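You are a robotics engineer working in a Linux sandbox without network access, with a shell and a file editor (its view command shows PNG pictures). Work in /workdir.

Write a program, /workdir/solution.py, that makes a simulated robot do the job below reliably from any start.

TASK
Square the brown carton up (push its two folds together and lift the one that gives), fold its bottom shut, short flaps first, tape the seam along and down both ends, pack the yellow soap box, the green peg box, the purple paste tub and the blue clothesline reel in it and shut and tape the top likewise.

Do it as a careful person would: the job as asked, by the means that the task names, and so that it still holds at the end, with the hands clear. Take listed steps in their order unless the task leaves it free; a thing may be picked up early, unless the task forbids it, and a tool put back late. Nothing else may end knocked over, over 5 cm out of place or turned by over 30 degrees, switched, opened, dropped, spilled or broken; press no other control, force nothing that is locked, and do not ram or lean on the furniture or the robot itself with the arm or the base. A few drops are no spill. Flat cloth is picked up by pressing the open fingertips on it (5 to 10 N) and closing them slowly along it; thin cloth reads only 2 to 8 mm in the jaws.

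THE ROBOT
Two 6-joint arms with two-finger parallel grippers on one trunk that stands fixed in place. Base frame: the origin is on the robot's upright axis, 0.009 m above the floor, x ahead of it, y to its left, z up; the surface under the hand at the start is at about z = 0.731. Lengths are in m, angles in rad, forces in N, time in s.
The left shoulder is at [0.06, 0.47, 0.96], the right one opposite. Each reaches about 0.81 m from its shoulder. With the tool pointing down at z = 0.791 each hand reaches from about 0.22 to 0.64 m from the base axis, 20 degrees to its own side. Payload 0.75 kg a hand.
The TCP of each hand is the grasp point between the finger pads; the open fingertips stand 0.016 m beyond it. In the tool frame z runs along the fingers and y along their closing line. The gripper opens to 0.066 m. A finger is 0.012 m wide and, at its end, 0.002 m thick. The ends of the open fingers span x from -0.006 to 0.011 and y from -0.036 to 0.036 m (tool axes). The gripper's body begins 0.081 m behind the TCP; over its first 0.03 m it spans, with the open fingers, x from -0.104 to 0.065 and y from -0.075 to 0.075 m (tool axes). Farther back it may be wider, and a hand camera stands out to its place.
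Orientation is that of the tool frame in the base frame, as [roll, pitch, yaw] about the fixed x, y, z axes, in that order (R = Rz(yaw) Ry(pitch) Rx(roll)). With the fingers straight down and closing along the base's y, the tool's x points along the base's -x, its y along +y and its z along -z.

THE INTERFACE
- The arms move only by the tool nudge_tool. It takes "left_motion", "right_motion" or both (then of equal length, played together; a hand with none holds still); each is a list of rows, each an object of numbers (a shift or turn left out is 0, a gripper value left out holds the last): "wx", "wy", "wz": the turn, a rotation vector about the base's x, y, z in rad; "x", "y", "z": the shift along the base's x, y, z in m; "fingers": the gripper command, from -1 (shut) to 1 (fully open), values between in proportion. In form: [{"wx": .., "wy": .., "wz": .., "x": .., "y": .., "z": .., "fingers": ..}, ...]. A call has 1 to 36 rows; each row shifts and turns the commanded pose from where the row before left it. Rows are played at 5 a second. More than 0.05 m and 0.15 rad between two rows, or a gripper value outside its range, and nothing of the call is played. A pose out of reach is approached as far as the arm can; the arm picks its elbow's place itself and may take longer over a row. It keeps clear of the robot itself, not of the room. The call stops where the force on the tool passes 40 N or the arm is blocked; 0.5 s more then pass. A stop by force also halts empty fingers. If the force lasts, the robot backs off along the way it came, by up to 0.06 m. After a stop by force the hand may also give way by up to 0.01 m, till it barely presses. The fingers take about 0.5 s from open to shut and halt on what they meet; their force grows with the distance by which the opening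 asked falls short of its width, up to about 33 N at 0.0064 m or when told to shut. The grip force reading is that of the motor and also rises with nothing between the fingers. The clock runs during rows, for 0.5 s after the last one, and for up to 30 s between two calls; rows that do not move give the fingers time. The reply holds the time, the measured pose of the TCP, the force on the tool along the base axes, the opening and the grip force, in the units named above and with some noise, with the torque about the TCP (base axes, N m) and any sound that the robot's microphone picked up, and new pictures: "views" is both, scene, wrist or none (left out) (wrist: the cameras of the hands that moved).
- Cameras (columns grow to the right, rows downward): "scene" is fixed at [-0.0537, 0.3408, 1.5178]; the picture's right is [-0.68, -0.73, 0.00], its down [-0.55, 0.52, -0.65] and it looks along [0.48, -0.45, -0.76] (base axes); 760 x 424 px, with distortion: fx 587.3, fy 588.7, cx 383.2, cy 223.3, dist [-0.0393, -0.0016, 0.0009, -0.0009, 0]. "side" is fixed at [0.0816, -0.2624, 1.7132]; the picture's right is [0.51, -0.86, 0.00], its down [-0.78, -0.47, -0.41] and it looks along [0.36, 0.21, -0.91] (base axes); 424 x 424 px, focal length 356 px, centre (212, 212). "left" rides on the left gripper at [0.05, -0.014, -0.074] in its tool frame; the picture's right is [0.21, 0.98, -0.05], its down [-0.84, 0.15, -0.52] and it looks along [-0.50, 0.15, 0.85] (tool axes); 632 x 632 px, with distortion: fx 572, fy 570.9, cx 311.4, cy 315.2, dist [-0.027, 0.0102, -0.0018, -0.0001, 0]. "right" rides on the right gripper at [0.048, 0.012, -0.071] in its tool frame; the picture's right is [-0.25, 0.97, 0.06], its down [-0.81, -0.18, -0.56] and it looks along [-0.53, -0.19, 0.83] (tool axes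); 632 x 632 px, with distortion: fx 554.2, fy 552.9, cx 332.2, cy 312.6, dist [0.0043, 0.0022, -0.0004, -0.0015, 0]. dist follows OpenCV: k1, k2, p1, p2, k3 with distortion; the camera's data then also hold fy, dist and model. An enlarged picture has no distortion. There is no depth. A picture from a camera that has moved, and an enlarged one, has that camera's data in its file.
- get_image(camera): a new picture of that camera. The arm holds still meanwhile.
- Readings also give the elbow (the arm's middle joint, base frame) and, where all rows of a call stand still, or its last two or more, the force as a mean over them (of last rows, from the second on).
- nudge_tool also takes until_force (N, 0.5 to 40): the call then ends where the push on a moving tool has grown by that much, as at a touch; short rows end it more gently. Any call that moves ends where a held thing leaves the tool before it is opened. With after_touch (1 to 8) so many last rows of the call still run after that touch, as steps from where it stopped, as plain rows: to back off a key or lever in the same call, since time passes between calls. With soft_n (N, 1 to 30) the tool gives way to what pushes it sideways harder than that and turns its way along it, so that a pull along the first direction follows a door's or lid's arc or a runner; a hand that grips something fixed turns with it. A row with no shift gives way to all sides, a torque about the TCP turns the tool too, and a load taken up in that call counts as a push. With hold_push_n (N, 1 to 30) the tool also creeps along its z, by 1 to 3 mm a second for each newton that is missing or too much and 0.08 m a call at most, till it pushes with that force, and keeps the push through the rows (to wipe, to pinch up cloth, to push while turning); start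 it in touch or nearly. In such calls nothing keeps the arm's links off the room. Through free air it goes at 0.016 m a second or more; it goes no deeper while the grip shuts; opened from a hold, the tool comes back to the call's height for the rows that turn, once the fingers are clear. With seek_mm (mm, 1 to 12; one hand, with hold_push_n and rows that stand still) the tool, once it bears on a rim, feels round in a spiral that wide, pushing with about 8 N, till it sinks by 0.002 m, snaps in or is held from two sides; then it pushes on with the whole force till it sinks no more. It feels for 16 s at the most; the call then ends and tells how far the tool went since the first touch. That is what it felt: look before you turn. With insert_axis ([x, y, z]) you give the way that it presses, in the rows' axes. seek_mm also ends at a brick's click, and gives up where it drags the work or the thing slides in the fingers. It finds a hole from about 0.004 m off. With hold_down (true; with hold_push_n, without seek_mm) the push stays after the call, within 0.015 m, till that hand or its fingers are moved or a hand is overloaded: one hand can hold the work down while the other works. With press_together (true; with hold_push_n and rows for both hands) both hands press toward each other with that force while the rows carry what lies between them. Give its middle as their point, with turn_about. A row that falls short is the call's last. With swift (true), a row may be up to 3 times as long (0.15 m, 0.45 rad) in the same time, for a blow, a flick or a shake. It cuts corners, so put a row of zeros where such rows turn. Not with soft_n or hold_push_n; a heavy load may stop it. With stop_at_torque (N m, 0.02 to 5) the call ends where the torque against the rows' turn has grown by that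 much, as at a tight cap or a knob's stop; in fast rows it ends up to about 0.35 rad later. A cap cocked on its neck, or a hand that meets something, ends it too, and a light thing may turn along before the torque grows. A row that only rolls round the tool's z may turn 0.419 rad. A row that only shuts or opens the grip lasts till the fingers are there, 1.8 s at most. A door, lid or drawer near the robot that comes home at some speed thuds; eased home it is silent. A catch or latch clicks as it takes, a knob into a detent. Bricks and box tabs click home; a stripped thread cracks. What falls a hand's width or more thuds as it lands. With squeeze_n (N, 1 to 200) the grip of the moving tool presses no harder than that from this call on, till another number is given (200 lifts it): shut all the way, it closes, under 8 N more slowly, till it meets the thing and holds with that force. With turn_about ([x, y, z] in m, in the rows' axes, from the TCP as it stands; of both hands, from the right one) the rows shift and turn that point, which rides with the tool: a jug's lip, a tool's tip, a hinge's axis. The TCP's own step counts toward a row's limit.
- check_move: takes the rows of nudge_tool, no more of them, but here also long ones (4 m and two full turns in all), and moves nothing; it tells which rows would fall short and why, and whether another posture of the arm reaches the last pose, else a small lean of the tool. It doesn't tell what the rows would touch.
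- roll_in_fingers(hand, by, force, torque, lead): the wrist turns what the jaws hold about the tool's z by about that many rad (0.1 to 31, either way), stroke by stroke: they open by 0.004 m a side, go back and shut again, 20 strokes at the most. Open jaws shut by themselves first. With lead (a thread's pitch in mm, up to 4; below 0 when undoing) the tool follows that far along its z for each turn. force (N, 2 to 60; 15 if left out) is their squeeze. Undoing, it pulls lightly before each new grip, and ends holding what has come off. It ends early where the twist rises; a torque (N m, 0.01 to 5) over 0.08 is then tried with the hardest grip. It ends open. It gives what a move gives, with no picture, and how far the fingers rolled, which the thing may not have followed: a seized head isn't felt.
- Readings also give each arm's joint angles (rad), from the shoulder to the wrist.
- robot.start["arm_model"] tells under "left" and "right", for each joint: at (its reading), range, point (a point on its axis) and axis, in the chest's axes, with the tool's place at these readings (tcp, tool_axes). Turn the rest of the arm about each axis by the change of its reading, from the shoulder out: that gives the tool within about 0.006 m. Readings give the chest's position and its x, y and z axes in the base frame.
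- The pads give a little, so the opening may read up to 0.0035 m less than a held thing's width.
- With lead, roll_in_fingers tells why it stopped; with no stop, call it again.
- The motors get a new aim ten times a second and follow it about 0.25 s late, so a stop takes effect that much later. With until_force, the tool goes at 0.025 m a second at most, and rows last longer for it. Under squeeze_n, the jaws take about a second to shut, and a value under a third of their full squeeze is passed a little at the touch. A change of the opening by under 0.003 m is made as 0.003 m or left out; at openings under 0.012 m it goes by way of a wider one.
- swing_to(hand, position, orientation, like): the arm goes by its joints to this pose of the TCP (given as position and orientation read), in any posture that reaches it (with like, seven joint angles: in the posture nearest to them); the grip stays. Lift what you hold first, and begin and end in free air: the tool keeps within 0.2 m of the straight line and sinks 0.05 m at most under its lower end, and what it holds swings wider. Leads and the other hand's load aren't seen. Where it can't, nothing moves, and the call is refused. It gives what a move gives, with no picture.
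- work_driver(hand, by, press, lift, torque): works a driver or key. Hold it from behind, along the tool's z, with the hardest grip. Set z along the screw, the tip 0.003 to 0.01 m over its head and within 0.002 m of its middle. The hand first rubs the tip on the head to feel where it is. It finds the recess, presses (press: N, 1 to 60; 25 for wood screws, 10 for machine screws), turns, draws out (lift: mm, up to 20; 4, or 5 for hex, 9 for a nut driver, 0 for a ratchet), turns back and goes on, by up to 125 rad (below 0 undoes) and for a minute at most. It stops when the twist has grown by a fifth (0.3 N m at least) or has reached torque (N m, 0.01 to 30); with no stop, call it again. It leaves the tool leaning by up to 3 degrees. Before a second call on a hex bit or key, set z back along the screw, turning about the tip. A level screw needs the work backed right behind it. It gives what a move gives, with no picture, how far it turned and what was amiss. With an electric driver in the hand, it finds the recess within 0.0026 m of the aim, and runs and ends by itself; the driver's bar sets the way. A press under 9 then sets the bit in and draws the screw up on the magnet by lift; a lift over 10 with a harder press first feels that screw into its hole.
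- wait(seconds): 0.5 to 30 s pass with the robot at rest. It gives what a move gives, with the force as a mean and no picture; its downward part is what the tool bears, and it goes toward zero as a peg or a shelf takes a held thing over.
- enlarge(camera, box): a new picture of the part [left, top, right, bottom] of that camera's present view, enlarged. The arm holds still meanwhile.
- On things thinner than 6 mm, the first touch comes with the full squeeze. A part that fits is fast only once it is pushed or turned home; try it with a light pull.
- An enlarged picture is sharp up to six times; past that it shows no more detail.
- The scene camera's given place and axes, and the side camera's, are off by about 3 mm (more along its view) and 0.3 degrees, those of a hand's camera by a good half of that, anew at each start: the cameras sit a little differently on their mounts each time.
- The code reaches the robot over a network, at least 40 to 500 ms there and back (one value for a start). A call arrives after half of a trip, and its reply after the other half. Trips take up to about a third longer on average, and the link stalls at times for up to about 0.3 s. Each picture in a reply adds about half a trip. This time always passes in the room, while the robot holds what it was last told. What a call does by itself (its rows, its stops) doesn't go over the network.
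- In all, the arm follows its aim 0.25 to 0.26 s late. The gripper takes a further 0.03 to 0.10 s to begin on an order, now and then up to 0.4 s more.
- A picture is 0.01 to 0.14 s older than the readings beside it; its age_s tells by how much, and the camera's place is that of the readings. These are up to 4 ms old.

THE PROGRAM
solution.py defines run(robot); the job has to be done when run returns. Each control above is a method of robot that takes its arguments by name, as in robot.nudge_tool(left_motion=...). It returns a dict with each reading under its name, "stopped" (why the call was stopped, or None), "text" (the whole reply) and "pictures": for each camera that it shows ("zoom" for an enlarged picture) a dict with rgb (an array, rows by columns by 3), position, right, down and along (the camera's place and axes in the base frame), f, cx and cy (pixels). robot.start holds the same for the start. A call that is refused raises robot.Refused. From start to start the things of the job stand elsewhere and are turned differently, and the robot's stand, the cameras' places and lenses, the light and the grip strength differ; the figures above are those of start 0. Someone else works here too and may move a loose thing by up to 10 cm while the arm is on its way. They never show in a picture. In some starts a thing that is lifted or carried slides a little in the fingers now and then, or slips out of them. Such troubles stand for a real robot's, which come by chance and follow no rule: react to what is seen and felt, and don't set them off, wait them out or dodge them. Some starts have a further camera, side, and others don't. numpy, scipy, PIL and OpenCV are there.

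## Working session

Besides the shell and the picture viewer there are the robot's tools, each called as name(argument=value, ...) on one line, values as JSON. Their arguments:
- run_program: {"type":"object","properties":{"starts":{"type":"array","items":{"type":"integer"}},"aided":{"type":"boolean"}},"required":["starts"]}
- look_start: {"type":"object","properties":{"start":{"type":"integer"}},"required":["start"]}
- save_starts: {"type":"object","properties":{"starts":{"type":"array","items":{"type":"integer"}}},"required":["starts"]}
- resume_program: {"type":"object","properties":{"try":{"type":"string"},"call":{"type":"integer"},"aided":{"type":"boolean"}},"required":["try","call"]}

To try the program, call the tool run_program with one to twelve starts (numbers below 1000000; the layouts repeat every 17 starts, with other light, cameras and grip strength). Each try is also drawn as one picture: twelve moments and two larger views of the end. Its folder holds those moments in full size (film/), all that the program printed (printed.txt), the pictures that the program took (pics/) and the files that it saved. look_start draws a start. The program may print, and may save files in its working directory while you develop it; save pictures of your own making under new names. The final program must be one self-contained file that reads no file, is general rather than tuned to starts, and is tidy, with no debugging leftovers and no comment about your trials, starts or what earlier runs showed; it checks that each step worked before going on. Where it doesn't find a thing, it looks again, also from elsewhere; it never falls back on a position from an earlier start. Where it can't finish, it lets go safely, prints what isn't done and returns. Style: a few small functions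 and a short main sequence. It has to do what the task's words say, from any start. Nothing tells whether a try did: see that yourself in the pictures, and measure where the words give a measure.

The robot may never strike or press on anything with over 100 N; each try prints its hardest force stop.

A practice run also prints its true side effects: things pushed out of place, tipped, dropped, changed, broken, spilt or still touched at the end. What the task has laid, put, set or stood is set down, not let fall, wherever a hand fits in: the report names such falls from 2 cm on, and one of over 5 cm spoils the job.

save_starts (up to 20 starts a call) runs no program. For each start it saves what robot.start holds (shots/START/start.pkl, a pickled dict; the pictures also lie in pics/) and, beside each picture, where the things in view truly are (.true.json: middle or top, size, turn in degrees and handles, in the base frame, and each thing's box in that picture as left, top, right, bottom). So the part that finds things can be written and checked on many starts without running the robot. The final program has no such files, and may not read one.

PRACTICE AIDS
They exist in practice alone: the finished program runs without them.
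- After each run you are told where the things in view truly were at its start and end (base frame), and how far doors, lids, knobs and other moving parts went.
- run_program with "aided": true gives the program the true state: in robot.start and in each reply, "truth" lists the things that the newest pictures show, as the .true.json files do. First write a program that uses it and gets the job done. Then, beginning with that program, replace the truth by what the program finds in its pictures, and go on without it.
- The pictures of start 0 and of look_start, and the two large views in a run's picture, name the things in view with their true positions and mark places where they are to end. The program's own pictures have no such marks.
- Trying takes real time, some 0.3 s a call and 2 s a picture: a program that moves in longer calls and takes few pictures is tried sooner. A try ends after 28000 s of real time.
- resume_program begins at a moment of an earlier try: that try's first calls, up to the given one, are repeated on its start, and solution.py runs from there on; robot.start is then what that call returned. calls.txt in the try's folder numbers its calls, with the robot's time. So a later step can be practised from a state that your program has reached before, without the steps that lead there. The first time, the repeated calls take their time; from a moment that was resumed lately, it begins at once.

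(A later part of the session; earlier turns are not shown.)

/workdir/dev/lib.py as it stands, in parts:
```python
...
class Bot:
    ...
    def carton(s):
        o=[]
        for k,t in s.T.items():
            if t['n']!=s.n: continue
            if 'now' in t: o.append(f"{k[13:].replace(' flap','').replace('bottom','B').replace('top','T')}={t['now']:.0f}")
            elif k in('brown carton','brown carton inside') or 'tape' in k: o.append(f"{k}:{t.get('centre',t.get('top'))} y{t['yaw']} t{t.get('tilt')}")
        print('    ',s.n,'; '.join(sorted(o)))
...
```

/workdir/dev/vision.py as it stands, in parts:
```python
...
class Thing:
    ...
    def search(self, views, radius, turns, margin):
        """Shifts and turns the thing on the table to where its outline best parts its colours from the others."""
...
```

```bash
cd /workdir && ls runs/134_start115/pics | grep png | sed -n 30,90p | tr '\n' ' '; grep -n "" runs/134_start115/log.txt | sed -n '/== 219/,+12p' | cut -c1-260; sed -n '/^class Motion/,$p' dev/core.py
```

```text
055_right.png 056_left.png 057_side.png 058_zoom.png 059_zoom.png 060_left.png 064_zoom.png 065_zoom.png 066_left.png 073_scene.png 074_side.png 075_left.png 076_right.png 077_zoom.png 078_zoom.png 079_left.png 080_right.png 087_zoom.png 088_zoom.png 089_left.png 098_side.png 103_side.png 105_side.png 110_side.png 123_scene.png 124_side.png 125_left.png 126_right.png 131_zoom.png 132_zoom.png 135_zoom.png 136_zoom.png 144_side.png 148_side.png 151_side.png 155_side.png 168_scene.png 169_side.png 170_left.png 171_right.png 177_zoom.png 178_zoom.png 185_side.png 190_side.png 192_side.png 196_side.png 207_scene.png 208_side.png 209_left.png 210_right.png 214_zoom.png 215_zoom.png 216_left.png 217_right.png 222_zoom.png 223_zoom.png 224_left.png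 225_right.png 227_zoom.png 228_zoom.png 229_left.png 38:== 219 done: standing it bottom up
39:   223 look carton q0.94 (342 -200)26 err (-0 -3 2) r(-0 0 -1) -5/-6 2/1 2/1 1/0 4/-0
40:   reach 4.0
41:   park right 8 fold_shut fold_short
42:[240] stopped in row 1 (right hand): the force on the tool passed its limit at 40 N (the readings are from after the stop)
43:   241 short (380 -188 879) y72 t(0 0) -67 -6 0 -6 4 lag (0 0 0) (0 0 0)
44:   257 look carton q0.35 (342 -200)26 err (-52 25 1) r(0 -0 -49) -5/-40 0/-5 95/-2 0/-1 55/1
45:!! 257 the carton is not as expected ['fold_shut:139', 'fold_short:128', 'check_flaps:24', 'see_carton:18', 'look:87', 'look:549']
46:   275 found carton q0.25 (364 -286)42 err (-33 -57 2) r(0 -0 -32) -4/-35 -3/-1 -1/-1 -0/-1 0/1
47:   287 look carton q0.66 (379 -232)71 err (-18 -4 4) r(0 -0 -2) -20/-35 5/-1 4/-1 15/-1 6/1
48:   reach inf
49:   291 look carton q0.91 (398 -230)73 err (0 -2 2) r(0 -0 -1) -34/-35 3/-1 0/-1 3/-1 4/1
50:!! 291 there is no place for the carton ['fold_shut:134', 'keep_in_reach:730', 'carry_carton:678', 'best_place:425']
class Motion:
    """Plans and plays the motions of both arms."""

    def __init__(self, robot):
        self.robot = robot
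        self.reply, self.heard = robot.start, ''
        self.arms = {hand: Arm(hand) for hand in HANDS}
        self.random = np.random.default_rng(0)
        for hand in HANDS:
            self.resync(hand)

    def call(self, name, **arguments):
        reply = getattr(self.robot, name)(**arguments)
        if 'left_position' in reply:
            self.reply = reply
        self.heard += str(reply.get('heard', ''))
        return reply

    def rest(self, seconds):
        for _ in range(seconds // 20):
            self.call('wait', seconds=20)

    def reading(self, hand):
        return pose(self.reply[hand + '_position'], Rotation.from_euler('xyz', self.reply[hand + '_orientation']).as_matrix())

    def joints(self, hand):
        """The true joint angles: the readings corrected by the motors' offsets."""
        arm = self.arms[hand]
        return np.delete(self.reply[hand + '_joint angles'], 2) * arm.signs + arm.offset

    def measured(self, hand):
        return self.arms[hand].tool(self.joints(hand))

    def force(self, hand):
        return vec(*self.reply[hand + '_ft_force'])

    def width(self, hand):
        return self.reply[hand + '_grip_width']

    def tool(self, hand):
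        return self.arms[hand].tool()

    def other(self, hand):
        arm = self.arms[HANDS[hand == 'left']]
        return arm.balls(arm.q)

    def resync(self, hand):
        """After a stop the arm's command is what holds it where it was measured."""
        arm = self.arms[hand]
        arm.q, arm.lead, arm.push = self.joints(hand), np.zeros(6), NONE
        arm.sent, arm.sure = arm.tool(arm.q - arm.offset - arm.droop(arm.q)), False

    def halted(self, moving):
        """A stop ends what both arms were told; one that was not moving takes up its push again."""
        before = {hand: (arm.q, arm.push) for hand, arm in self.arms.items() if hand not in moving and arm.push.any()}
        for hand in HANDS:
            self.resync(hand)
        for hand, (q, push) in before.items():
            self.play({hand: np.array([self.arms[hand].q, q])}, push={hand: push})

    def swing(self, hand, q):
        """Sends an arm in free air outright to a nearby posture. False if that was refused or stopped."""
        arm = self.arms[hand]
        motors = q - arm.offset - arm.droop(q)
        T = arm.tool(motors)
        try:
            reply = self.call('swing_to', hand=hand, position=T[:3, 3].tolist(),
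                              orientation=Rotation.from_matrix(T[:3, :3]).as_euler('xyz').tolist(),
                              like=np.insert(motors * arm.signs, 2, 0).tolist())
        except self.robot.Refused:
            return False
        arm.q, arm.sent, arm.lead, arm.sure = q, T, np.zeros(6), True
        if reply['stopped']:
            self.halted([hand])
        return arm.sure

    def play(self, paths, corners=None, speed=.2, grip=None, push=None, **options):
        """Plays equally long joint paths, leading them by the joints' droop and friction. False if it was stopped."""
        cost = 1e-6
        for hand, path in paths.items():
            T = self.arms[hand].tool(path)
            turn = norm(rotvec(T[1:, :3, :3] @ np.swapaxes(T[:-1, :3, :3], 1, 2)), axis=1)
            shift = norm(np.diff(T[:, :3, 3], axis=0), axis=1)
            cost = np.maximum(cost, np.max([shift / min(speed / 5, .034), turn / min(speed * 1.2, .1),
                                            np.abs(np.diff(path, axis=0)).max(1) / .12], 0))
        pushes = {hand: (self.arms[hand].push, (push or {}).get(hand, self.arms[hand].push)) for hand in paths}
        cost = np.maximum(cost, max(norm(b - a) for a, b in pushes.values()) / 2.5 / len(cost))
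        clock = np.r_[0, np.cumsum(cost)]
        marks = clock[[0, -1] if corners is None else corners]
        ticks = np.concatenate([np.linspace(a, b, int(b - a) + 2)[1:] for a, b in zip(marks, marks[1:])])
        for part in np.array_split(ticks, (len(ticks) + 35) // 36):
            rows = {hand + '_motion': [] for hand in paths}
            for (hand, path), tick in product(paths.items(), part):
                self.arms[hand].push = np.average(pushes[hand], 0, (clock[-1] - tick, tick))
                q = np.array([np.interp(tick, clock, joint) for joint in path.T])
                rows[hand + '_motion'].append(self.row(hand, q, (grip or {}).get(hand)))
            reply = self.call('nudge_tool', **rows, **options)
            if reply['stopped']:
                self.halted(paths)
                if 'left the tool' in reply['text'] and any(self.arms[hand].mass for hand in paths):
                    raise Failed('a thing has slipped out of the fingers')
                return False
            if 'out of reach' in reply['text']:
                for hand in paths:
                    self.resync(hand)
                return False
        return True

    def row(self, hand, q, opening):
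        """The row of nudge_tool that takes the arm on to q."""
        arm = self.arms[hand]
        arm.lead = np.clip(arm.lead + .7 * (q - arm.q), -FRICTION, FRICTION)
        T = arm.tool(q - arm.offset - arm.droop(q) + arm.lead)
        shift, turn = shorten(T[:3, 3] - arm.sent[:3, 3], .049), shorten(rotvec(T[:3, :3] @ arm.sent[:3, :3].T), .149)
        row = dict(zip(('x', 'y', 'z', 'wx', 'wy', 'wz'), map(float, np.r_[shift, turn])))
        arm.q, arm.sent = q, pose(arm.sent[:3, 3] + shift, Rotation.from_rotvec(turn).as_matrix() @ arm.sent[:3, :3])
        if opening is not None:
            arm.opening, row['fingers'] = opening, float(np.clip(opening / .033 - 1, -1, 1))
        return row

    def move(self, strokes, speed=.12, **options):
        """Straight moves through the given poses, both hands in step. False if it was stopped."""
        count = max(map(len, strokes.values()))
        poses, corners = fine({hand: [self.tool(hand), *s] + [s[-1]] * (count - len(s)) for hand, s in strokes.items()})
        paths = {hand: self.arms[hand].trace(poses[hand], self.arms[hand].q) for hand in poses}
        if any(path is None for path in paths.values()):
            raise Failed('a pose is out of reach')
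        return self.play(paths, corners, speed, **options)

    def press(self, push):
        """Changes the forces with which the hands push where they stand; if that is stopped, they push less."""
        poses = {hand: [self.tool(hand)] for hand in push}
        if not self.move(poses, push=push):
            self.move(poses, .05, push={hand: .7 * force for hand, force in push.items()})

    def leave(self, hand, T, *shifts):
        """Ends a hand's push and moves it away by the shifts, which are given in the axes of T."""
        if self.arms[hand].push.any():
            self.press({hand: NONE})
        self.arms[hand].holds_seam = False
        self.move({hand: [pose(T[:3, :3] @ shift) @ self.tool(hand) for shift in shifts]})

    def lag(self, hand):
        """From where the point of push is to where it should be."""
        at = self.arms[hand].push_at
        return place(self.tool(hand), at) - place(self.measured(hand), at)

    def follow(self, strokes, limit=8., speed=.06, bear=NONE, **options):
        """Moves pose by pose with the force `bear`, and across it with a limited push that makes up for the lag."""
        across = np.eye(3) - np.outer(bear, bear) / max(bear @ bear, 1e-9)
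        for i in range(max(map(len, strokes.values()))):
            push = {}
            for hand in strokes:
                arm = self.arms[hand]
                more = np.linalg.solve(arm.give() + .0012 * np.eye(3), across @ self.lag(hand))
                push[hand] = bear + shorten(across @ (arm.push + more), limit)
            if not self.move({hand: [s[min(i, len(s) - 1)]] for hand, s in strokes.items()}, speed, push=push, **options):
                return False
        return True

    def settle(self, hand):
        """Creeps against the joints' friction till the fingertips truly are as high as they should be."""
        height = place(self.tool(hand), .016 * Z)[2]
        for _ in range(16):
            error = height - place(self.measured(hand), .016 * Z)[2]
            print(f'{error * 1e3:.1f}', end=' ')  # dev
            if abs(error) < .0005:
                return
            self.move({hand: [pose(np.copysign(max(.6 * abs(error), .0008), error) * Z) @ self.tool(hand)]})

    def grip(self, openings, **options):
        rows = {hand + '_motion': [self.row(hand, self.arms[hand].q, w) for _ in range(3)] for hand, w in openings.items()}
        if self.call('nudge_tool', **rows, **options)['stopped']:
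            self.halted(())

    def choose(self, hand, candidates, blocks, opening=None, other=None, enough=.025, from_here=False):
        """Of (cost, stroke) pairs, the stroke that the arm follows best; gives its cost, poses and joint path."""
        arm, best = self.arms[hand], (np.inf, None, None)
        for cost, stroke in sorted(candidates, key=lambda c: c[0]):
            if cost >= best[0]:
                break
            poses = fine({hand: [arm.tool()] * from_here + stroke})[0][hand]
            for q in [arm.q] if from_here else arm.postures(poses[0]):
                path = arm.trace(poses, q)
                if path is None:
                    continue
                total = (cost + 20 * max(0, .15 - np.min([path - LIMITS[0], LIMITS[1] - path]))
                         + 4 * max(0, np.abs(np.diff(path, axis=0)).max(initial=0) - .2) + .05 * np.abs(q - arm.q).max()
                         + 20 * max(0, .3 - np.abs(path[:, 4]).min())
                         + np.interp(norm(arm.links(path)[2] - arm.shoulder, axis=1).max(), (.58, .592, .602), (0, 1.2, 5)))
                if total < best[0]:
                    total += 200 * max(0, enough - gap(arm.balls(path, opening), blocks, other).min())
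                if total < best[0]:
                    best = total, stroke, path
        return best

    def swept(self, hand, poses):
        """The balls that an arm fills on its way through the poses."""
        arm = self.arms[hand]
        path = arm.trace(fine({hand: [arm.tool()] + poses})[0][hand], arm.q)
        centres, radii = arm.balls(arm.q if path is None else path[::3])
        return centres.reshape(1, -1, 3), np.tile(radii, len(centres)) - .01

    def passage(self, hand, goal, blocks):
        """A test whether a leg of the way to `goal` keeps clear of the blocks and the other arm and spares the grip."""
        arm, other = self.arms[hand], self.other(hand)
        ends = np.array([arm.q, goal])
        spare, strains = gap(arm.balls(ends), blocks, other), np.r_[-.13, .13, arm.strain(ends)]

        def free(a, b, clearance=.03):
            path = joint_path((a, b))
            if np.ptp(np.r_[strains, arm.strain(path)]) > np.ptp(strains) + .01:
                return False
            away = np.abs((path[:, None] - ends) * vec(1, 1, 1, .4, .4, .4)).max(2)
            needed = np.minimum(clearance, (spare - .003 + .06 * away).min(1))
            return all((gap(arm.balls(path[k::4]), blocks, other) > needed[k::4]).all() for k in (0, 2, 1, 3) if k < len(path))

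        return free

    def vary(self, q, size):
        """A random posture near q, with the elbow bent and no joint at its end."""
        q = q + self.random.normal(size=6) * vec(.2, .2, .2, .3, .4, .3) * size
        return np.clip(q, LIMITS[0] + (.08, .08, .58, .08, .08, .08), LIMITS[1] - .08)

    def route(self, hand, goal, free):
        """A chain of postures to `goal` whose legs are free."""
        start = self.arms[hand].q
        if free(start, goal):
            return start, goal
        trees = [[(start,)], [(goal,)]]
        for attempt in range(1500):
            grown, far = trees[attempt % 2], trees[1 - attempt % 2]
            q = start + np.repeat(self.random.random(2), 3) * (goal - start) - vec(0, .3, .1, 0, 0, 0)
            q = self.vary(q, min(2.5, .5 + attempt / 80))
            branch = min(grown, key=lambda b: norm(b[-1] - q) + .3 * len(b))
            q = next((p for p in (q, (q + 2 * branch[-1]) / 3) if free(branch[-1], p)), None)
            if q is not None:
                grown.append(branch + (q,))
                twig = min(far, key=lambda b: norm(b[-1] - q))
                if free(q, twig[-1]):
                    return (grown[-1] + twig[::-1])[::-1 if attempt % 2 else 1]
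        raise Failed(f'the {hand} arm finds no free way')

    def ease(self, hand, chain, free, risk):
        """Bends a chain of postures so that the load has a short way, with a bent wrist, where the `risk` is low."""
        def cost(postures):
            path = joint_path(postures)
            points = arm.tool(path)[:, :3] @ np.r_[arm.mass_at, 1]
            steps = norm(np.diff(path, axis=0), axis=1) + 3 * norm(np.diff(points, axis=0), axis=1)
            return steps @ (risk(points) + np.maximum(.3 - np.abs(path[:, 4]), 0))[1:]

        arm, chain = self.arms[hand], list(chain)
        least = cost(chain)
        for _ in range(min(int(600 * least), 1200)):
            first = self.random.integers(len(chain) - 1)
            last = min(first + self.random.integers(1, 4), len(chain) - 1)
            q = self.vary(self.random.dirichlet(np.ones(last - first + 1)) @ chain[first:last + 1], self.random.random())
            trial = chain[:first + 1] + [q] + chain[last:]
            if cost(trial) < .995 * least and free(chain[first], q, .045) and free(q, chain[last], .045):
                chain, least = trial, cost(trial)
        return least, chain

    def plan(self, hand, goal, blocks, risk):
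        """A joint path to the posture `goal`; with a load, the least risky of several."""
        free, eased = self.passage(hand, goal, blocks), []
        if not (risk and self.arms[hand].mass):
            return joint_path(self.route(hand, goal, free))
        while len(eased) < 5 and all(cost > 1.2 for cost, _ in eased):
            eased.append(self.ease(hand, self.route(hand, goal, free), free, risk))
        return joint_path(min(eased, key=lambda e: e[0])[1])

    def travel(self, hand, goal, blocks, risk=None):
        """Takes the arm through free air to the posture `goal`; it swings by its joints where the wrist is straight."""
        arm = self.arms[hand]

        def cover(part):
            if abs(part[0, 4]) < .15 and all(self.swing(hand, q) for q in part[::-8][::-1]):
                return True
            return self.play({hand: np.vstack([arm.q, part[np.abs(part - arm.q).sum(1).argmin():]])})

        for _ in range(3):
            path = self.plan(hand, goal, blocks, risk)
            parts = np.split(path, np.flatnonzero(np.diff(np.abs(path[:, 4]) < .15)) + 1)
            if all(map(cover, parts)) and np.abs(self.joints(hand) - goal).max() < .8:
                if not arm.sure:
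                    self.swing(hand, goal)
                return
            self.resync(hand)
        raise Failed(f'the {hand} arm does not get to its place')
```

```bash
cd /workdir && cat dev/stub; sed -n 195,270p dev/job3.py; sed -n 536,740p dev/job2.py
```

```text
#!/bin/bash
# stub LAST TRIES : dev solution.py
cat > /workdir/solution.py <<F
import sys; sys.path.insert(0,'/workdir/dev')
from log import main
import job3
def run(robot): main(robot,job3.STEPS,${1:-None},${2:-3},${3:-0},${4:-None})
F
         *[(f'packing the {name}', partial(pack, name)) for name in SLOTS],
         ('folding the top shut', fold_shut), ('taping the top', tape_top)]


def draw_back(bench, arm):
    """Opens an empty hand a little and backs it away till it is clear of all things."""
    if not arm.mass:
        bench.grip({arm.name: min(bench.width(arm.name) + .015, .066)}, squeeze_n=200)
    for _ in range(3):
        if gap(arm.balls(arm.q), bench.room()) < .02:
            ways = [(100 * up, [pose(up * Z) @ arm.tool() @ pose(-back * Z)]) for up, back in ((.02, .06), (.06, .03), (.1, 0))]
            bench.press({arm.name: NONE})
            bench.move({arm.name: bench.onward(arm.name, ways)})


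def let_go(bench):
    """Sets down what is held where it came from, and draws the hands back unless they hold the seam."""
    for thing in filter(lambda t: t.hand, bench.things.values()):
        with suppress(Failed):
            bench.press({thing.hand: NONE})
            bench.grip({thing.hand: 0})
            if thing.name in GOODS:
                bench.check_grip(thing)
                set_down(bench, thing, thing.home, .07)
            else:
                put_gun(bench, thing.home)
        if thing.hand and bench.width(thing.hand) < .012:
            bench.release(thing, .02, thing.home[2, 3])
    if bench.outcomes:
        bench.things['carton'].form[1:5] = 0  # flaps that are let go spring up
    for arm in filter(lambda a: not a.holds_seam, bench.arms.values()):
        with suppress(Failed):
            draw_back(bench, arm)


def attempt(bench, step, tries=8):
    """Does a step, and again if it did not work; gives what went wrong at the last try, or None."""
    bench.outcomes = []
    for _ in range(tries):
        try:
            if bench.outcomes:
                find_carton(bench)
            return step(bench)
        except (Failed, bench.robot.Refused) as error:
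            trouble = error
            bench.failed(error)  # dev
            let_go(bench)
    return trouble


def run(robot):
    bench = Bench(robot)
    for i, (_, step) in enumerate(STEPS):
        trouble = attempt(bench, step)
        if trouble:
            bench.arms['left'].holds_seam = False
            let_go(bench)
            print(f'Stopped because {trouble}. Not done:', '; '.join(words for words, _ in STEPS[i:]))
            return
    put_gun(bench, rest)
    if not is_taped(bench):
        raise Failed('the tape has a gap')


# ---------------------------------------------------------------- standing the carton up and turning it over

def raise_strokes(K, site):
    """The right hand pinches the upper bottom flap of the lying carton and carries the carton upright to the site."""
    middles = blend(K @ pose(-.0505 * Z, rot(Y, 90)), site @ pose(-.0505 * Z), (.1, .3, .6, .9, 1, 1))
    stages = (20, .01, 0), (45, .02, 2), (70, .03, 3), (90, .03, 0), (90, .025, 0), (90, 0, 0)
    way = [pose((*M[:2, 3], site[2, 3] - ON_FLAPS + up + rot(Y, angle)[0] @ (.089, 0, .1365)), M[:3, :3] @ rot(Y, angle - 90 + sag))
           @ pose(.0505 * Z) for M, (angle, up, sag) in zip(middles, stages)]

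    def stroke(y, slant, roll):
        T = tip_at((.002, y, .05 + slant * 2e-4), aim(-90, 90 + slant, roll))
        poses = [pose(-.012 * Z) @ flap(K, FAR, -20) @ T] + [flap(W, FAR, 0) @ T for W in way]
        return [poses[0] @ pose(-.06 * Z)] + poses + [poses[-1] @ pose(-.05 * Z)]
    return [(abs(y) * 20, stroke(y, slant, roll))
            for (y, slant), roll in product(((.04, -25), (0, 0), (0, 25), (-.04, 45), (-.065, 60), (-.085, 80)), (0, 180))]


def clamp_strokes(K, site, side, over=True):
    """The hands carry the carton by its ends; if the right one is to roll it over, the left one is its pivot."""
    start, end = K @ pose(-(.064 if over else .039) * Z), site @ pose(-.039 * Z)
    way = blend(start, end, np.linspace(0, 1, 7))
    way[:, 2, 3] = K[2, 3]

    def stroke(roll, turn):
        def grip(out, tilt, share):
            return tip_at((0, side * (.122 + out), 0), aim(turn * share - 90 * side, tilt, roll * share))

        return ([pose(.08 * Z) @ start @ grip(.03, 14, 1), start @ grip(.03, 14, 1), start @ grip(0, 14, 1)]
                + [T @ grip(0, 0 if roll else 7, 1 - i / 6) for i, T in enumerate(way)]
                + [pose(up * Z) @ end @ grip(out, 14, 0) for up, out in ((.02, 0), (0, 0), (0, .025), (.1, .03))])
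    return [(abs(turn) / 5, stroke(roll, turn))
            for roll, turn in product((180, -180) if over and side < 0 else (0,), (0,) if over else (0, -15, 15, -30, -40))]


def sites(bench, height):
    """Poses for the carton, the cheaper the better both arms reach round it."""
    return [(10 * np.hypot(x - .39, y + .21) + abs(yaw - 60 - 180 * y) / 10, pose((x, y, bench.table + height), rot(Z, yaw)))
            for x, y, yaw in product(np.arange(.33, .48, .02), np.arange(-.29, -.08, .02), range(0, 40, 5))]


def working_costs(bench, K):
    """The costs of shutting and taping the carton where it stands at K."""
    for strokes in (left_end_strokes, right_end_strokes, top_strokes):
        yield bench.rate('right', strokes(K, gun_grip(39)), .026, ('carton', 'gun'))
    yield bench.rate('right', crease_strokes(K), .066)
    for hand, strokes in product(HANDS, (push_strokes, turn_strokes)):
        yield bench.rate(hand, strokes(K, bench.arms[hand].side), .04, ('carton', *GOODS))


def turning_costs(bench, K):
    """The costs of turning the carton over where it stands at K."""
    for hand, arm in bench.arms.items():
        yield bench.rate(hand, [(0, poses[:10]) for _, poses in clamp_strokes(K, K, arm.side)], .025, ('carton', 'gun'))


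def stand_up(bench):
    """Stands the carton bottom up and square where the arms can work on it."""
    def costs(K):
        yield bench.crowding(carton, .02, .03)
        yield from working_costs(bench, K)
        yield bench.rate('right', raise_strokes(start, K), .05)
        yield bench.rate('right', grasps, .05, ('gun',), 0)
        yield from turning_costs(bench, K)

    carton = bench.things['carton']
    if carton.T[2, 2] > .9:
        return
    start, grasps = carton.T, gun_strokes(bench, bench.things['gun'].T, gun_grip())
    site = bench.best_place(carton, sites(bench, ON_FLAPS), costs)
    stroke = bench.approach('right', carton, lambda: raise_strokes(carton.T, site), .05)
    bench.outcomes = [(T, *carton.form) for T in (carton.T, site)]
    bench.move(dict(right=stroke[1:2]), .06)
    bench.grip(dict(right=0))
    bench.move(dict(right=stroke[2:-2]), .07)
    carton.T = pose(.02 * Z) @ site
    bench.watch('left', carton, down=60)
    bench.look(carton, (3, 4), (.02, .02, .01, .05, .05, .1))
    grip = inv(level(carton.T, site[2, 3])) @ stroke[-2]
    tipped = site @ pose((-.087, 0, -ON_FLAPS - .002), rot(Y, -4)) @ pose((.087, 0, ON_FLAPS))
    bench.move(dict(right=[pose(.015 * Z) @ tipped @ grip, tipped @ grip]), .04)
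    carton.T = tipped
    for _ in range(4):
        bench.look(carton, (3, 4), (.02, .02, .005, .02, .03, .1))
        if abs(carton.form[0]) < 1:
            break
        grip = pose(-np.clip(carton.form[0], -6, 6) * .003 * Y) @ grip
        bench.move(dict(right=[tipped @ grip]), .03)
    bench.move(dict(right=[site @ grip]), .03)
    bench.grip(dict(right=.05))
    bench.leave('right', bench.tool('right'), (0, 0, -.05))
    carton.T = site
    see_carton(bench, 0)


def tape_bottom(bench):
    """Tapes the bottom and lays the gun where it is out of the way of the hand that turns the carton over."""
    def costs(G):
        yield bench.crowding(gun, .03)
        yield min(bench.rate('right', clamp_strokes(K, pose((ON_BOTTOM - ON_FLAPS) * Z) @ K, -1), .05, enough=.025), 30)
        yield bench.rate('right', gun_strokes(bench, G, gun_grip()), .05, ('gun',), 0)

    gun, K = bench.things['gun'], bench.things['carton'].T
    home = gun.T if gun.home is None else gun.home
    shifts = [vec(x, y, 0) for x, y in product(np.arange(-.15, .16, .05), np.arange(-.2, .01, .05))]
    tape(bench, bench.best_place(gun, [(5 * norm(shift), pose(shift) @ home) for shift in shifts], costs))


def tape_top(bench):
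    tape(bench, bench.things['gun'].home)


def is_packed(bench, good):
    corners = place(inv(bench.things['carton'].T), good.corners())
    return (np.abs(corners.mean(0)[:2]) < (.075, .11)).all() and corners[:, 2].max() < -.005


def carry_carton(bench, over):
    """Takes the carton between both hands to where they can work on it, and on the way turns it over or not."""
    def costs(site):
        yield bench.crowding(carton, .015, .03, packed)
        for hand, arm in bench.arms.items():
            yield bench.rate(hand, clamp_strokes(K, site, arm.side, over), .025, ('carton', *packed))
        yield from working_costs(bench, site)
        if not after[5]:
            yield from turning_costs(bench, site)

    def both(first, last):
        return {hand: strokes[hand][first:last] for hand in HANDS}

    def clamp(T, down=0):
        return {hand: -10 * arm.side * T[:3, 1] - down * Z for hand, arm in bench.arms.items()}

    carton, K = bench.things['carton'], see_carton(bench)
    packed = [name for name in GOODS if is_packed(bench, bench.things[name])]
    before, after = carton.form, vec(-carton.form[0], 0, 0, 0, 0, 90) if over else carton.form
    try:
        carton.form = after
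        site = bench.best_place(carton, sites(bench, ON_BOTTOM if after[5] else ON_FLAPS), costs)
    finally:
        carton.form = before
    strokes = {hand: bench.go(hand, clamp_strokes(K, site, arm.side, over), .05 * (hand == 'right'), ('carton', *packed))
               for hand, arm in bench.arms.items()}
    bench.move(both(1, 2))
    bench.follow({hand: blend(*strokes[hand][1:3], (.8, 1)) for hand in HANDS}, 2)
    bench.press(clamp(K))
    bench.move(both(3, 4), .06)
    bench.move(both(4, 10), .08, push=clamp(site))
    bench.note('180')  # dev
    bench.move(both(10, 11), .08)
    bench.move(both(11, 12), .03, push=clamp(site, 2))
    bench.press(dict(left=NONE, right=NONE))
    bench.move(both(12, 14), .08)
    carton.T, carton.form = site, after
    shift = see_carton(bench) @ inv(K)
    for good in map(bench.things.get, packed):
        good.T = shift @ good.T


def is_bottom_up(bench):
    """The carton's outline is the same either way up, so this is told by whether tape is seen on top."""
    carton = bench.things['carton']
    K = level(carton.T, bench.table + ON_FLAPS)
    bottom_up = np.mean(taped_spots(bench, K)) > .3
    if bottom_up and carton.form[5]:
        carton.T, carton.form[1:] = K, (90, 90, 90, 90, 0)
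    elif not (bottom_up or carton.form[5]):
        carton.T, carton.form[1:] = level(K, bench.table + ON_BOTTOM), (0, 0, 0, 0, 90)
    return bottom_up


def turn_upright(bench):
    carton, untouched = bench.things['carton'], not bench.outcomes
    bench.outcomes = [(carton.T, *carton.form)]
    if untouched or is_bottom_up(bench):
        if sum(turning_costs(bench, carton.T)) > (6 if untouched else 1):
            carry_carton(bench, False)
        carry_carton(bench, True)
    if is_bottom_up(bench):
        raise Failed('the carton has not turned over')


def keep_in_reach(bench):
    """Brings the carton back if it has been shoved to where the arms cannot work on it; gives its pose."""
    K = see_carton(bench)
    print('   reach', round(sum(working_costs(bench, K)), 1))  # dev
    if sum(working_costs(bench, K)) > 9:
        if bench.arms['left'].holds_seam:
            bench.leave('left', K, .1 * Z)
            see_carton(bench, 53, 90, 53)
        carry_carton(bench, False)
    return bench.things['carton'].T
```

```bash
cd /workdir && sed -n '/^def main/,$p' dev/log.py; sed -n 190,196p dev/job3.py; dev/stub 4 1 2
```

```text
def main(robot,stages,last=None,tries=3,verb=0,dump=None):
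    global VERB; VERB=verb
    from job3 import attempt
    out=sys.stdout; sys.stdout=open('log.txt','w',1); Log.out=out
    first=0
    if dump:
        from job3 import let_go
        name,first=dump; b=pickle.load(open(f'/tmp/dump/{name}.pkl','rb'))[0]; b.first=pickle.load(open(glob.glob(f"/workdir/runs/*_{name.split('_')[1]}/st/*.pkl")[0],'rb'))[1].first
        b.robot,b.reply=robot,robot.start; b.upd(robot.start)
        for t in b.things.values(): t.astray=bool(t.hand) or t.astray or t.name=='gun' and first==4
        for h,a in b.arms.items():
            if np.abs(b.joints(h)-a.q).max()>.15: b.resync(h)
        let_go(b)
    elif robot.start['t']>1:
        f=[f for f in sorted(glob.glob('/workdir/runs/*/st/*_*_*.pkl')) if np.abs(vec(*os.path.basename(f)[:-4].split('_'))-key(robot.start)).max()<.002][-1]; first,b=pickle.load(open(f,'rb')); b.robot=robot
    else:
        if int(os.getcwd().split('start')[-1])//1000==1: robot.start['pictures'].pop('side',None)
        b=Log(robot)
    for i,(words,step) in list(enumerate(stages))[first:last]:
        if attempt(b,step,tries): print('FAILED',b.n,words); print('FAILED',b.n,words,file=out); return
        b.save(i+1); print(f'== {b.n} done:',words)
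        if i==0: print('  ',*[k[:3]+b.err(k)+f'q{t.q:.1f}' for k,t in b.things.items()])
Log.walls=[]
# ---------------------------------------------------------------- the job

STEPS = [('finding the things', survey), ('squaring the carton up', square_up), ('standing it bottom up', stand_up),
         ('folding the bottom shut', fold_shut), ('taping the bottom', tape_bottom),
         ('turning the carton upright', turn_upright),
         *[(f'packing the {name}', partial(pack, name)) for name in SLOTS],
         ('folding the top shut', fold_shut), ('taping the top', tape_top)]
```

resume_program(try="134_start115", call=219, aided=true)

```text
start 115: the program ran to its end; ended at 705 s after 67 calls; force stops 1, the hardest at 40 N; side effects: none; picture: runs/135_start115/film.png
truly, at the start (base frame, m): brown carton middle [0.332, -0.087, 0.745], turned -82.0 degrees; yellow soap box middle [0.321, 0.119, 0.772], turned -57.0 degrees; brown carton inside top [0.287, -0.093, 0.831], turned -82.0 degrees; green peg box middle [0.42, 0.136, 0.774], turned 101.0 degrees; purple paste tub middle [0.482, 0.2, 0.775], turned 125.0 degrees; blue clothesline reel middle [0.491, 0.125, 0.774], turned 16.0 degrees; goods board middle [0.413, 0.154, 0.749], turned -78.0 degrees; brown carton left bottom flap middle [0.238, -0.065, 0.751], turned to 0.0 degrees (shut 90.0, open 0.0); brown carton front bottom flap middle [0.239, -0.1, 0.745], turned to 0.0 degrees (shut 90.0, open 0.0); brown carton left wall middle [0.327, -0.052, 0.751], turned to 2.0 degrees (shut 90.0, open 0.0); brown carton back bottom flap middle [0.263, -0.268, 0.754], turned to 0.0 degrees (shut 90.0, open 0.0); brown carton left top flap middle [0.416, -0.039, 0.751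], turned to 0.0 degrees (shut 90.0, open 0.0); brown carton back wall middle [0.356, -0.255, 0.754], turned to 178.0 degrees (shut 90.0, open 0.0); brown carton front top flap middle [0.424, -0.073, 0.745], turned to 0.0 degrees (shut 90.0, open 0.0); brown carton back top flap middle [0.449, -0.241, 0.754], turned to 0.0 degrees (shut 90.0, open 0.0)
truly, at the end (base frame, m): brown carton middle [0.33, -0.284, 0.879], turned -17.0 degrees; yellow soap box middle [0.321, 0.12, 0.772], turned -58.0 degrees; brown carton inside top [0.355, -0.201, 0.924], turned -17.0 degrees; green peg box middle [0.42, 0.14, 0.774], turned 100.0 degrees; purple paste tub middle [0.482, 0.2, 0.775], turned 125.0 degrees; blue clothesline reel middle [0.491, 0.125, 0.774], turned 16.0 degrees; brown carton right bottom flap middle [0.512, -0.265, 0.969], turned to 1.1 degrees (shut 90.0, open 0.0); brown carton left bottom flap middle [0.28, -0.192, 0.969], turned to -1.3 degrees (shut 90.0, open 0.0); brown carton front bottom flap middle [0.329, -0.284, 0.973], turned to -0.7 degrees (shut 90.0, open 0.0); brown carton back bottom flap middle [0.464, -0.174, 0.973], turned to -0.9 degrees (shut 90.0, open 0.0); brown carton right wall middle [0.513, -0.265, 0.879], turned to 54.9 degrees (shut 90.0, open 0.0); brown carton left wall middle [0.281, -0.193, 0.879], turned to 54.9 degrees (shut 90.0, open 0.0); brown carton back wall middle [0.464, -0.175, 0.879], turned to 125.1 degrees (shut 90.0, open 0.0); brown carton left top flap middle [0.281, -0.193, 0.789], turned to -0.1 degrees (shut 90.0, open 0.0); brown carton right top flap middle [0.513, -0.266, 0.789], turned to -0.2 degrees (shut 90.0, open 0.0); brown carton back top flap middle [0.464, -0.175, 0.785], turned to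 -0.2 degrees (shut 90.0, open 0.0)
truly, parts that move: brown carton left bottom flap turns from 90 (shut) to 0 (open) degrees: 0 at the start, -2.2 to 4.9 on the way, -1.3 at the end; brown carton front bottom flap turns from 90 (shut) to 0 (open) degrees: 0 at the start, -4.1 to 0.9 on the way, -0.7 at the end; brown carton left wall turns from 90 (shut) to 0 (open) degrees: 2 at the start, 2 to 126.9 on the way, 54.9 at the end; brown carton back bottom flap turns from 90 (shut) to 0 (open) degrees: 0 at the start, -11.3 to 2.9 on the way, -0.9 at the end; brown carton left top flap turns from 90 (shut) to 0 (open) degrees: 0 at the start, -0.1 to 2.4 on the way, -0.1 at the end; brown carton back wall turns from 90 (shut) to 0 (open) degrees: 178 at the start, 53.1 to 178 on the way, 125.1 at the end; brown carton front top flap turns from 90 (shut) to 0 (open) degrees: 0 at the start, -7.8 to 1.5 on the way, 1.4 at the end; brown carton back top flap turns from 90 (shut) to 0 (open) degrees: 0 at the start, -4.7 to 1.7 on the way, -0.2 at the end
!! 272 the carton is not as expected ['fold_shut:139', 'fold_short:128', 'check_flaps:24', 'see_carton:18', 'look:87', 'look:549']
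FAILED 286 folding the bottom shut
```

```bash
cd /workdir && cut -c1-200 runs/135_start115/log.txt | head -40
```

```text
   223 look carton q0.93 (342 -200)26 err (0 -3 2) r(-0 0 -1) -5/-6 2/1 2/1 1/0 4/-0
   reach 4.0
   park right 8 fold_shut fold_short
   226 go left 4 of 10 0.8 (-57 13 102 -77 20 -3)
   228 go right 0 of 10 0.0 (-2 24 85 54 104 -31)
   230 l(-4 6 1) r(7 -1 -0) (342 -196 879) y27 t(0 0) -6 1 2 0 1 lag (-1 0 -7) (1 1 4)
   232 l(-1 5 2) r(3 -1 -2) (342 -196 879) y27 t(0 0) -6 1 3 0 1 lag (-1 1 -4) (2 0 3)
   234 l(-4 7 0) r(5 -0 -2) (334 -199 879) y37 t(0 0) -18 1 5 0 5 lag (1 -0 3) (-0 2 -1)
   236 l(-3 7 -1) r(6 -1 -0) (346 -192 879) y47 t(0 0) -30 -0 5 -0 5 lag (0 0 -0) (-0 -0 -2)
   238 l(-4 7 -1) r(6 0 -1) (354 -190 879) y52 t(0 0) -38 -1 4 -1 4 lag (0 0 2) (0 1 0)
   240 l(-4 7 -1) r(7 0 -1) (360 -187 879) y57 t(0 0) -45 -1 4 -1 4 lag (-0 0 -0) (0 -0 -1)
   242 l(-4 8 -1) r(6 0 -0) (364 -185 879) y61 t(0 0) -50 -1 3 -1 3 lag (-1 -0 -0) (1 0 0)
   244 l(-4 7 1) r(5 -0 1) (373 -183 879) y70 t(-0 -0) -54 -1 3 -1 3 lag (-1 -2 -1) (-0 0 -2)
   246 l(-4 8 3) r(6 -2 10) (376 -186 879) y70 t(-0 -0) -59 -1 3 -1 3 lag (2 -1 -8) (-0 5 -9)
   248 l(-5 9 9) r(3 -5 20) (377 -186 879) y71 t(-0 -0) -62 -2 3 -2 3 lag (2 -0 -16) (-1 9 -17)
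   250 l(-3 7 16) r(6 -5 34) (379 -186 879) y71 t(-0 -0) -66 -5 3 -1 3 lag (4 2 -23) (-3 11 -27)
[251] stopped in row 1 (right hand): the force on the tool passed its limit at 40 N (the readings are from after the stop)
   252 l(-2 1 3) r(-0 0 -0) (379 -188 879) y72 t(0 0) -67 -7 1 -4 4 lag (0 0 0) (0 0 0)
   253 short (379 -188 879) y72 t(0 0) -67 -7 1 -4 4 lag (0 0 0) (0 0 0)
   256 r(-0 -0 -3) (378 -197 879) y72 t(-0 -0) -62 -7 0 -1 1 lag (1 -1 -1) (1 1 3)
   258 r(-0 0 -3) (385 -211 880) y74 t(-0 0) -51 -6 -1 -1 1 lag (1 -1 -1) (1 2 1)
   260 r(-2 -0 -1) (393 -225 880) y74 t(-0 0) -40 -6 -2 -1 1 lag (1 -1 -1) (1 1 1)
   272 look carton q0.32 (342 -200)26 err (-52 25 1) r(0 -0 -49) -5/-40 0/-6 95/-2 0/-1 55/1
!! 272 the carton is not as expected ['fold_shut:139', 'fold_short:128', 'check_flaps:24', 'see_carton:18', 'look:87', 'look:549']
   275 l(0 -0 -0) (394 -225 879) y74 t(0 0) -39 -1 -1 -1 1 lag (1 -1 -1) (1 1 0)
   277 l(3 -6 1) (397 -229 879) y73 t(0 0) -35 -1 -1 -1 1 lag (1 -1 7) (1 1 0)
   279 l(5 -6 -1) (397 -229 879) y73 t(0 0) -35 -1 -1 -1 1 lag (1 -2 9) (1 1 0)
   281 l(4 -6 -0) (397 -230 879) y73 t(-0 -0) -35 -1 -1 -1 1 lag (-1 1 6) (1 1 0)
   284 r(-2 -0 -2) (397 -230 879) y73 t(-0 -0) -35 -1 -1 -1 1 lag (-1 0 6) (1 1 -0)
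   286 r(-7 0 -3) (397 -229 879) y73 t(0 0) -35 -1 -1 -1 1 lag (-1 0 6) (0 1 -1)
FAILED 286 folding the bottom shut
```

```bash
cd /workdir && python3 - <<'E'
import glob,re
for f in sorted(glob.glob('runs/1[012]*/log.txt')+glob.glob('runs/13*/log.txt')+glob.glob('runs/09*/log.txt')):
    L=open(f).read().split('\n')
    a=[i for i,l in enumerate(L) if 'done: squaring' in l]; b=[i for i,l in enumerate(L) if 'done: standing' in l]
    if not a or not b: continue
    def sh(i):
        for l in L[i::-1]:
            m=re.search(r'look carton.*r\([^)]*\) (-?\d+)/(-?\d+)',l)
            if m: return m.group(1)+'/'+m.group(2)
    s=[re.search(r't\([^)]*\) (-?\d+)',l).group(1) for l in L if ' short (' in l]
    n=sum('pushed' in l for l in L[:a[0]])
    print(f.split('/')[1],n,sh(a[0]),sh(b[0]),s,end=' | ')
E
```

```text
093_start28 1 -88/-88 -3/-3 [] | 093_start29 1 -88/-88 -1/-1 [] | 093_start30 1 -88/-88 -0/-0 [] | 098_start26 1 -88/-88 -1/-0 ['0', '2'] | 098_start27 1 -88/-88 -0/-0 ['-1', '1'] | 098_start28 1 -88/-88 -1/-1 ['-1'] | 098_start29 5 -88/-88 1/1 ['-0'] | 098_start30 2 -88/-88 1/1 ['-1', '2'] | 098_start31 1 -88/-88 -0/-0 ['-2'] | 098_start32 1 -88/-88 -1/-1 ['-1'] | 098_start33 1 -88/-88 -1/0 ['-1'] | 115_start35 1 -88/-88 -0/-1 ['-2', '1', '1'] | 115_start36 1 -88/-88 -1/-1 ['-1'] | 115_start37 1 -88/-88 -0/0 ['-1', '2'] | 115_start38 1 -88/-88 -1/-1 ['-1', '2'] | 115_start39 1 -88/-88 -1/-1 ['0', '2'] | 115_start40 1 -88/-88 -1/0 ['-1', '2'] | 115_start41 1 -88/-88 -1/-1 ['-1', '2'] | 115_start42 1 -88/-88 -1/-1 ['-1', '1'] | 115_start43 1 -88/-88 -2/-2 ['-1', '2'] | 115_start44 1 -88/-88 -1/-0 ['-1', '2'] | 117_start1004 1 -88/-88 -1/-1 ['-1', '1'] | 117_start1005 1 -88/-88 -1/-1 ['-1', '2'] | 117_start1006 1 -88/-88 -2/-1 ['-1', '2'] | 117_start1011 2 -88/-88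 -1/-1 ['-1', '1'] | 117_start45 1 -88/-88 -2/-2 ['-2', '2'] | 117_start46 2 -88/-88 -0/-0 ['-1', '2'] | 117_start47 4 -88/-88 0/1 ['-0', '2'] | 117_start48 1 -88/-88 -1/-0 ['-1', '2'] | 117_start49 1 -88/-88 -1/-0 ['-1'] | 117_start50 1 -88/-88 -0/1 ['-0'] | 117_start51 1 -88/-88 -1/-0 ['-1', '2'] | 117_start55 1 -88/-88 -2/-2 ['-1'] | 122_start1008 1 -88/-88 -0/0 ['-1', '2'] | 122_start52 1 -88/-88 -0/-0 ['-2', '2'] | 122_start53 1 -88/-88 -1/-1 ['-1', '1'] | 122_start54 1 -88/-88 -0/0 ['-1', '2'] | 122_start56 1 -88/-88 -0/0 ['-1', '1'] | 122_start58 1 -88/-88 -0/-1 ['-2', '1'] | 122_start59 2 -88/-88 -1/-1 ['-1', '2'] | 122_start60 1 -88/-88 -1/-1 ['-2'] | 122_start61 2 -88/-88 -0/-1 ['-1', '2'] | 122_start62 1 -88/-88 -1/-1 ['-0', '1'] | 122_start63 5 -88/-88 -1/-1 ['-1', '2'] | 122_start64 1 -88/-88 -1/-1 ['-2', '2'] | 126_start65 1 -88/-88 -1/-1 ['-1', '2'] | 126_start66 1 -88/-88 -2/-2 ['-2'] | 126_start67 1 -88/-88 -1/-1 ['-1', '2'] | 126_start68 1 -88/-88 -0/-0 ['-2', '2'] | 126_start72 1 -88/-88 -1/-1 ['-2', '2'] | 126_start74 1 -88/-88 -0/-0 ['-1', '2'] | 126_start77 1 -88/-88 -2/-1 ['-2', '2'] | 126_start78 1 -88/-88 -0/-1 ['-2', '2'] | 126_start79 1 -88/-88 -2/-2 ['-2', '2'] | 126_start80 1 -88/-88 -1/-1 ['-1', '2'] | 126_start81 1 -88/-88 0/-1 ['-2'] | 126_start84 1 -88/-88 -1/-0 ['-1', '2'] | 130_start69 1 -88/-88 -0/-1 ['-2', '1'] | 130_start70 1 -88/-88 -1/0 ['-2', '2'] | 130_start71 1 -88/-88 -1/-2 ['-2', '2'] | 130_start73 1 -88/-88 -2/-2 ['-1', '2'] | 130_start75 1 -88/-88 -1/-1 ['-2', '2'] | 130_start76 1 -88/-88 -0/-0 ['-1', '1'] | 130_start82 1 -88/-88 -1/-1 ['-2', '2'] | 130_start83 1 -88/-88 -2/-2 ['-1', '2'] | 130_start85 1 -88/-88 -0/-0 ['-1', '2'] | 130_start89 1 -88/-88 0/-1 ['-2', '2'] | 130_start91 1 -88/-88 -1/-1 ['-1', '1'] | 130_start98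 3 -88/-88 -1/-1 ['-2', '2'] | 132_start104 1 -88/-88 -1/-0 ['-1'] | 132_start113 1 -88/-88 -1/-2 ['-2'] | 134_start114 1 -88/-88 -1/-0 ['-1', '2'] | 134_start115 3 -88/-83 -5/-6 ['-67'] | 134_start116 1 -88/-88 -1/-1 ['-1', '2'] | 134_start117 1 -88/-88 0/-0 ['-2', '2'] | 134_start118 1 -88/-88 -1/-2 ['-1', '2'] | 134_start121 1 -88/-88 -1/-1 ['-1', '0'] | 134_start122 1 -88/-88 -1/-0 ['-1', '2'] | 134_start123 1 -88/-88 -1/-3 ['-2', '2'] | 134_start124 1 -88/-88 -0/-0 ['-0', '0'] | 134_start126 1 -88/-88 -1/-0 ['-1', '1'] | 134_start128 1 -88/-88 -1/-1 ['-1', '2'] | 134_start130 1 -88/-88 1/1 ['-1', '2'] | 
```

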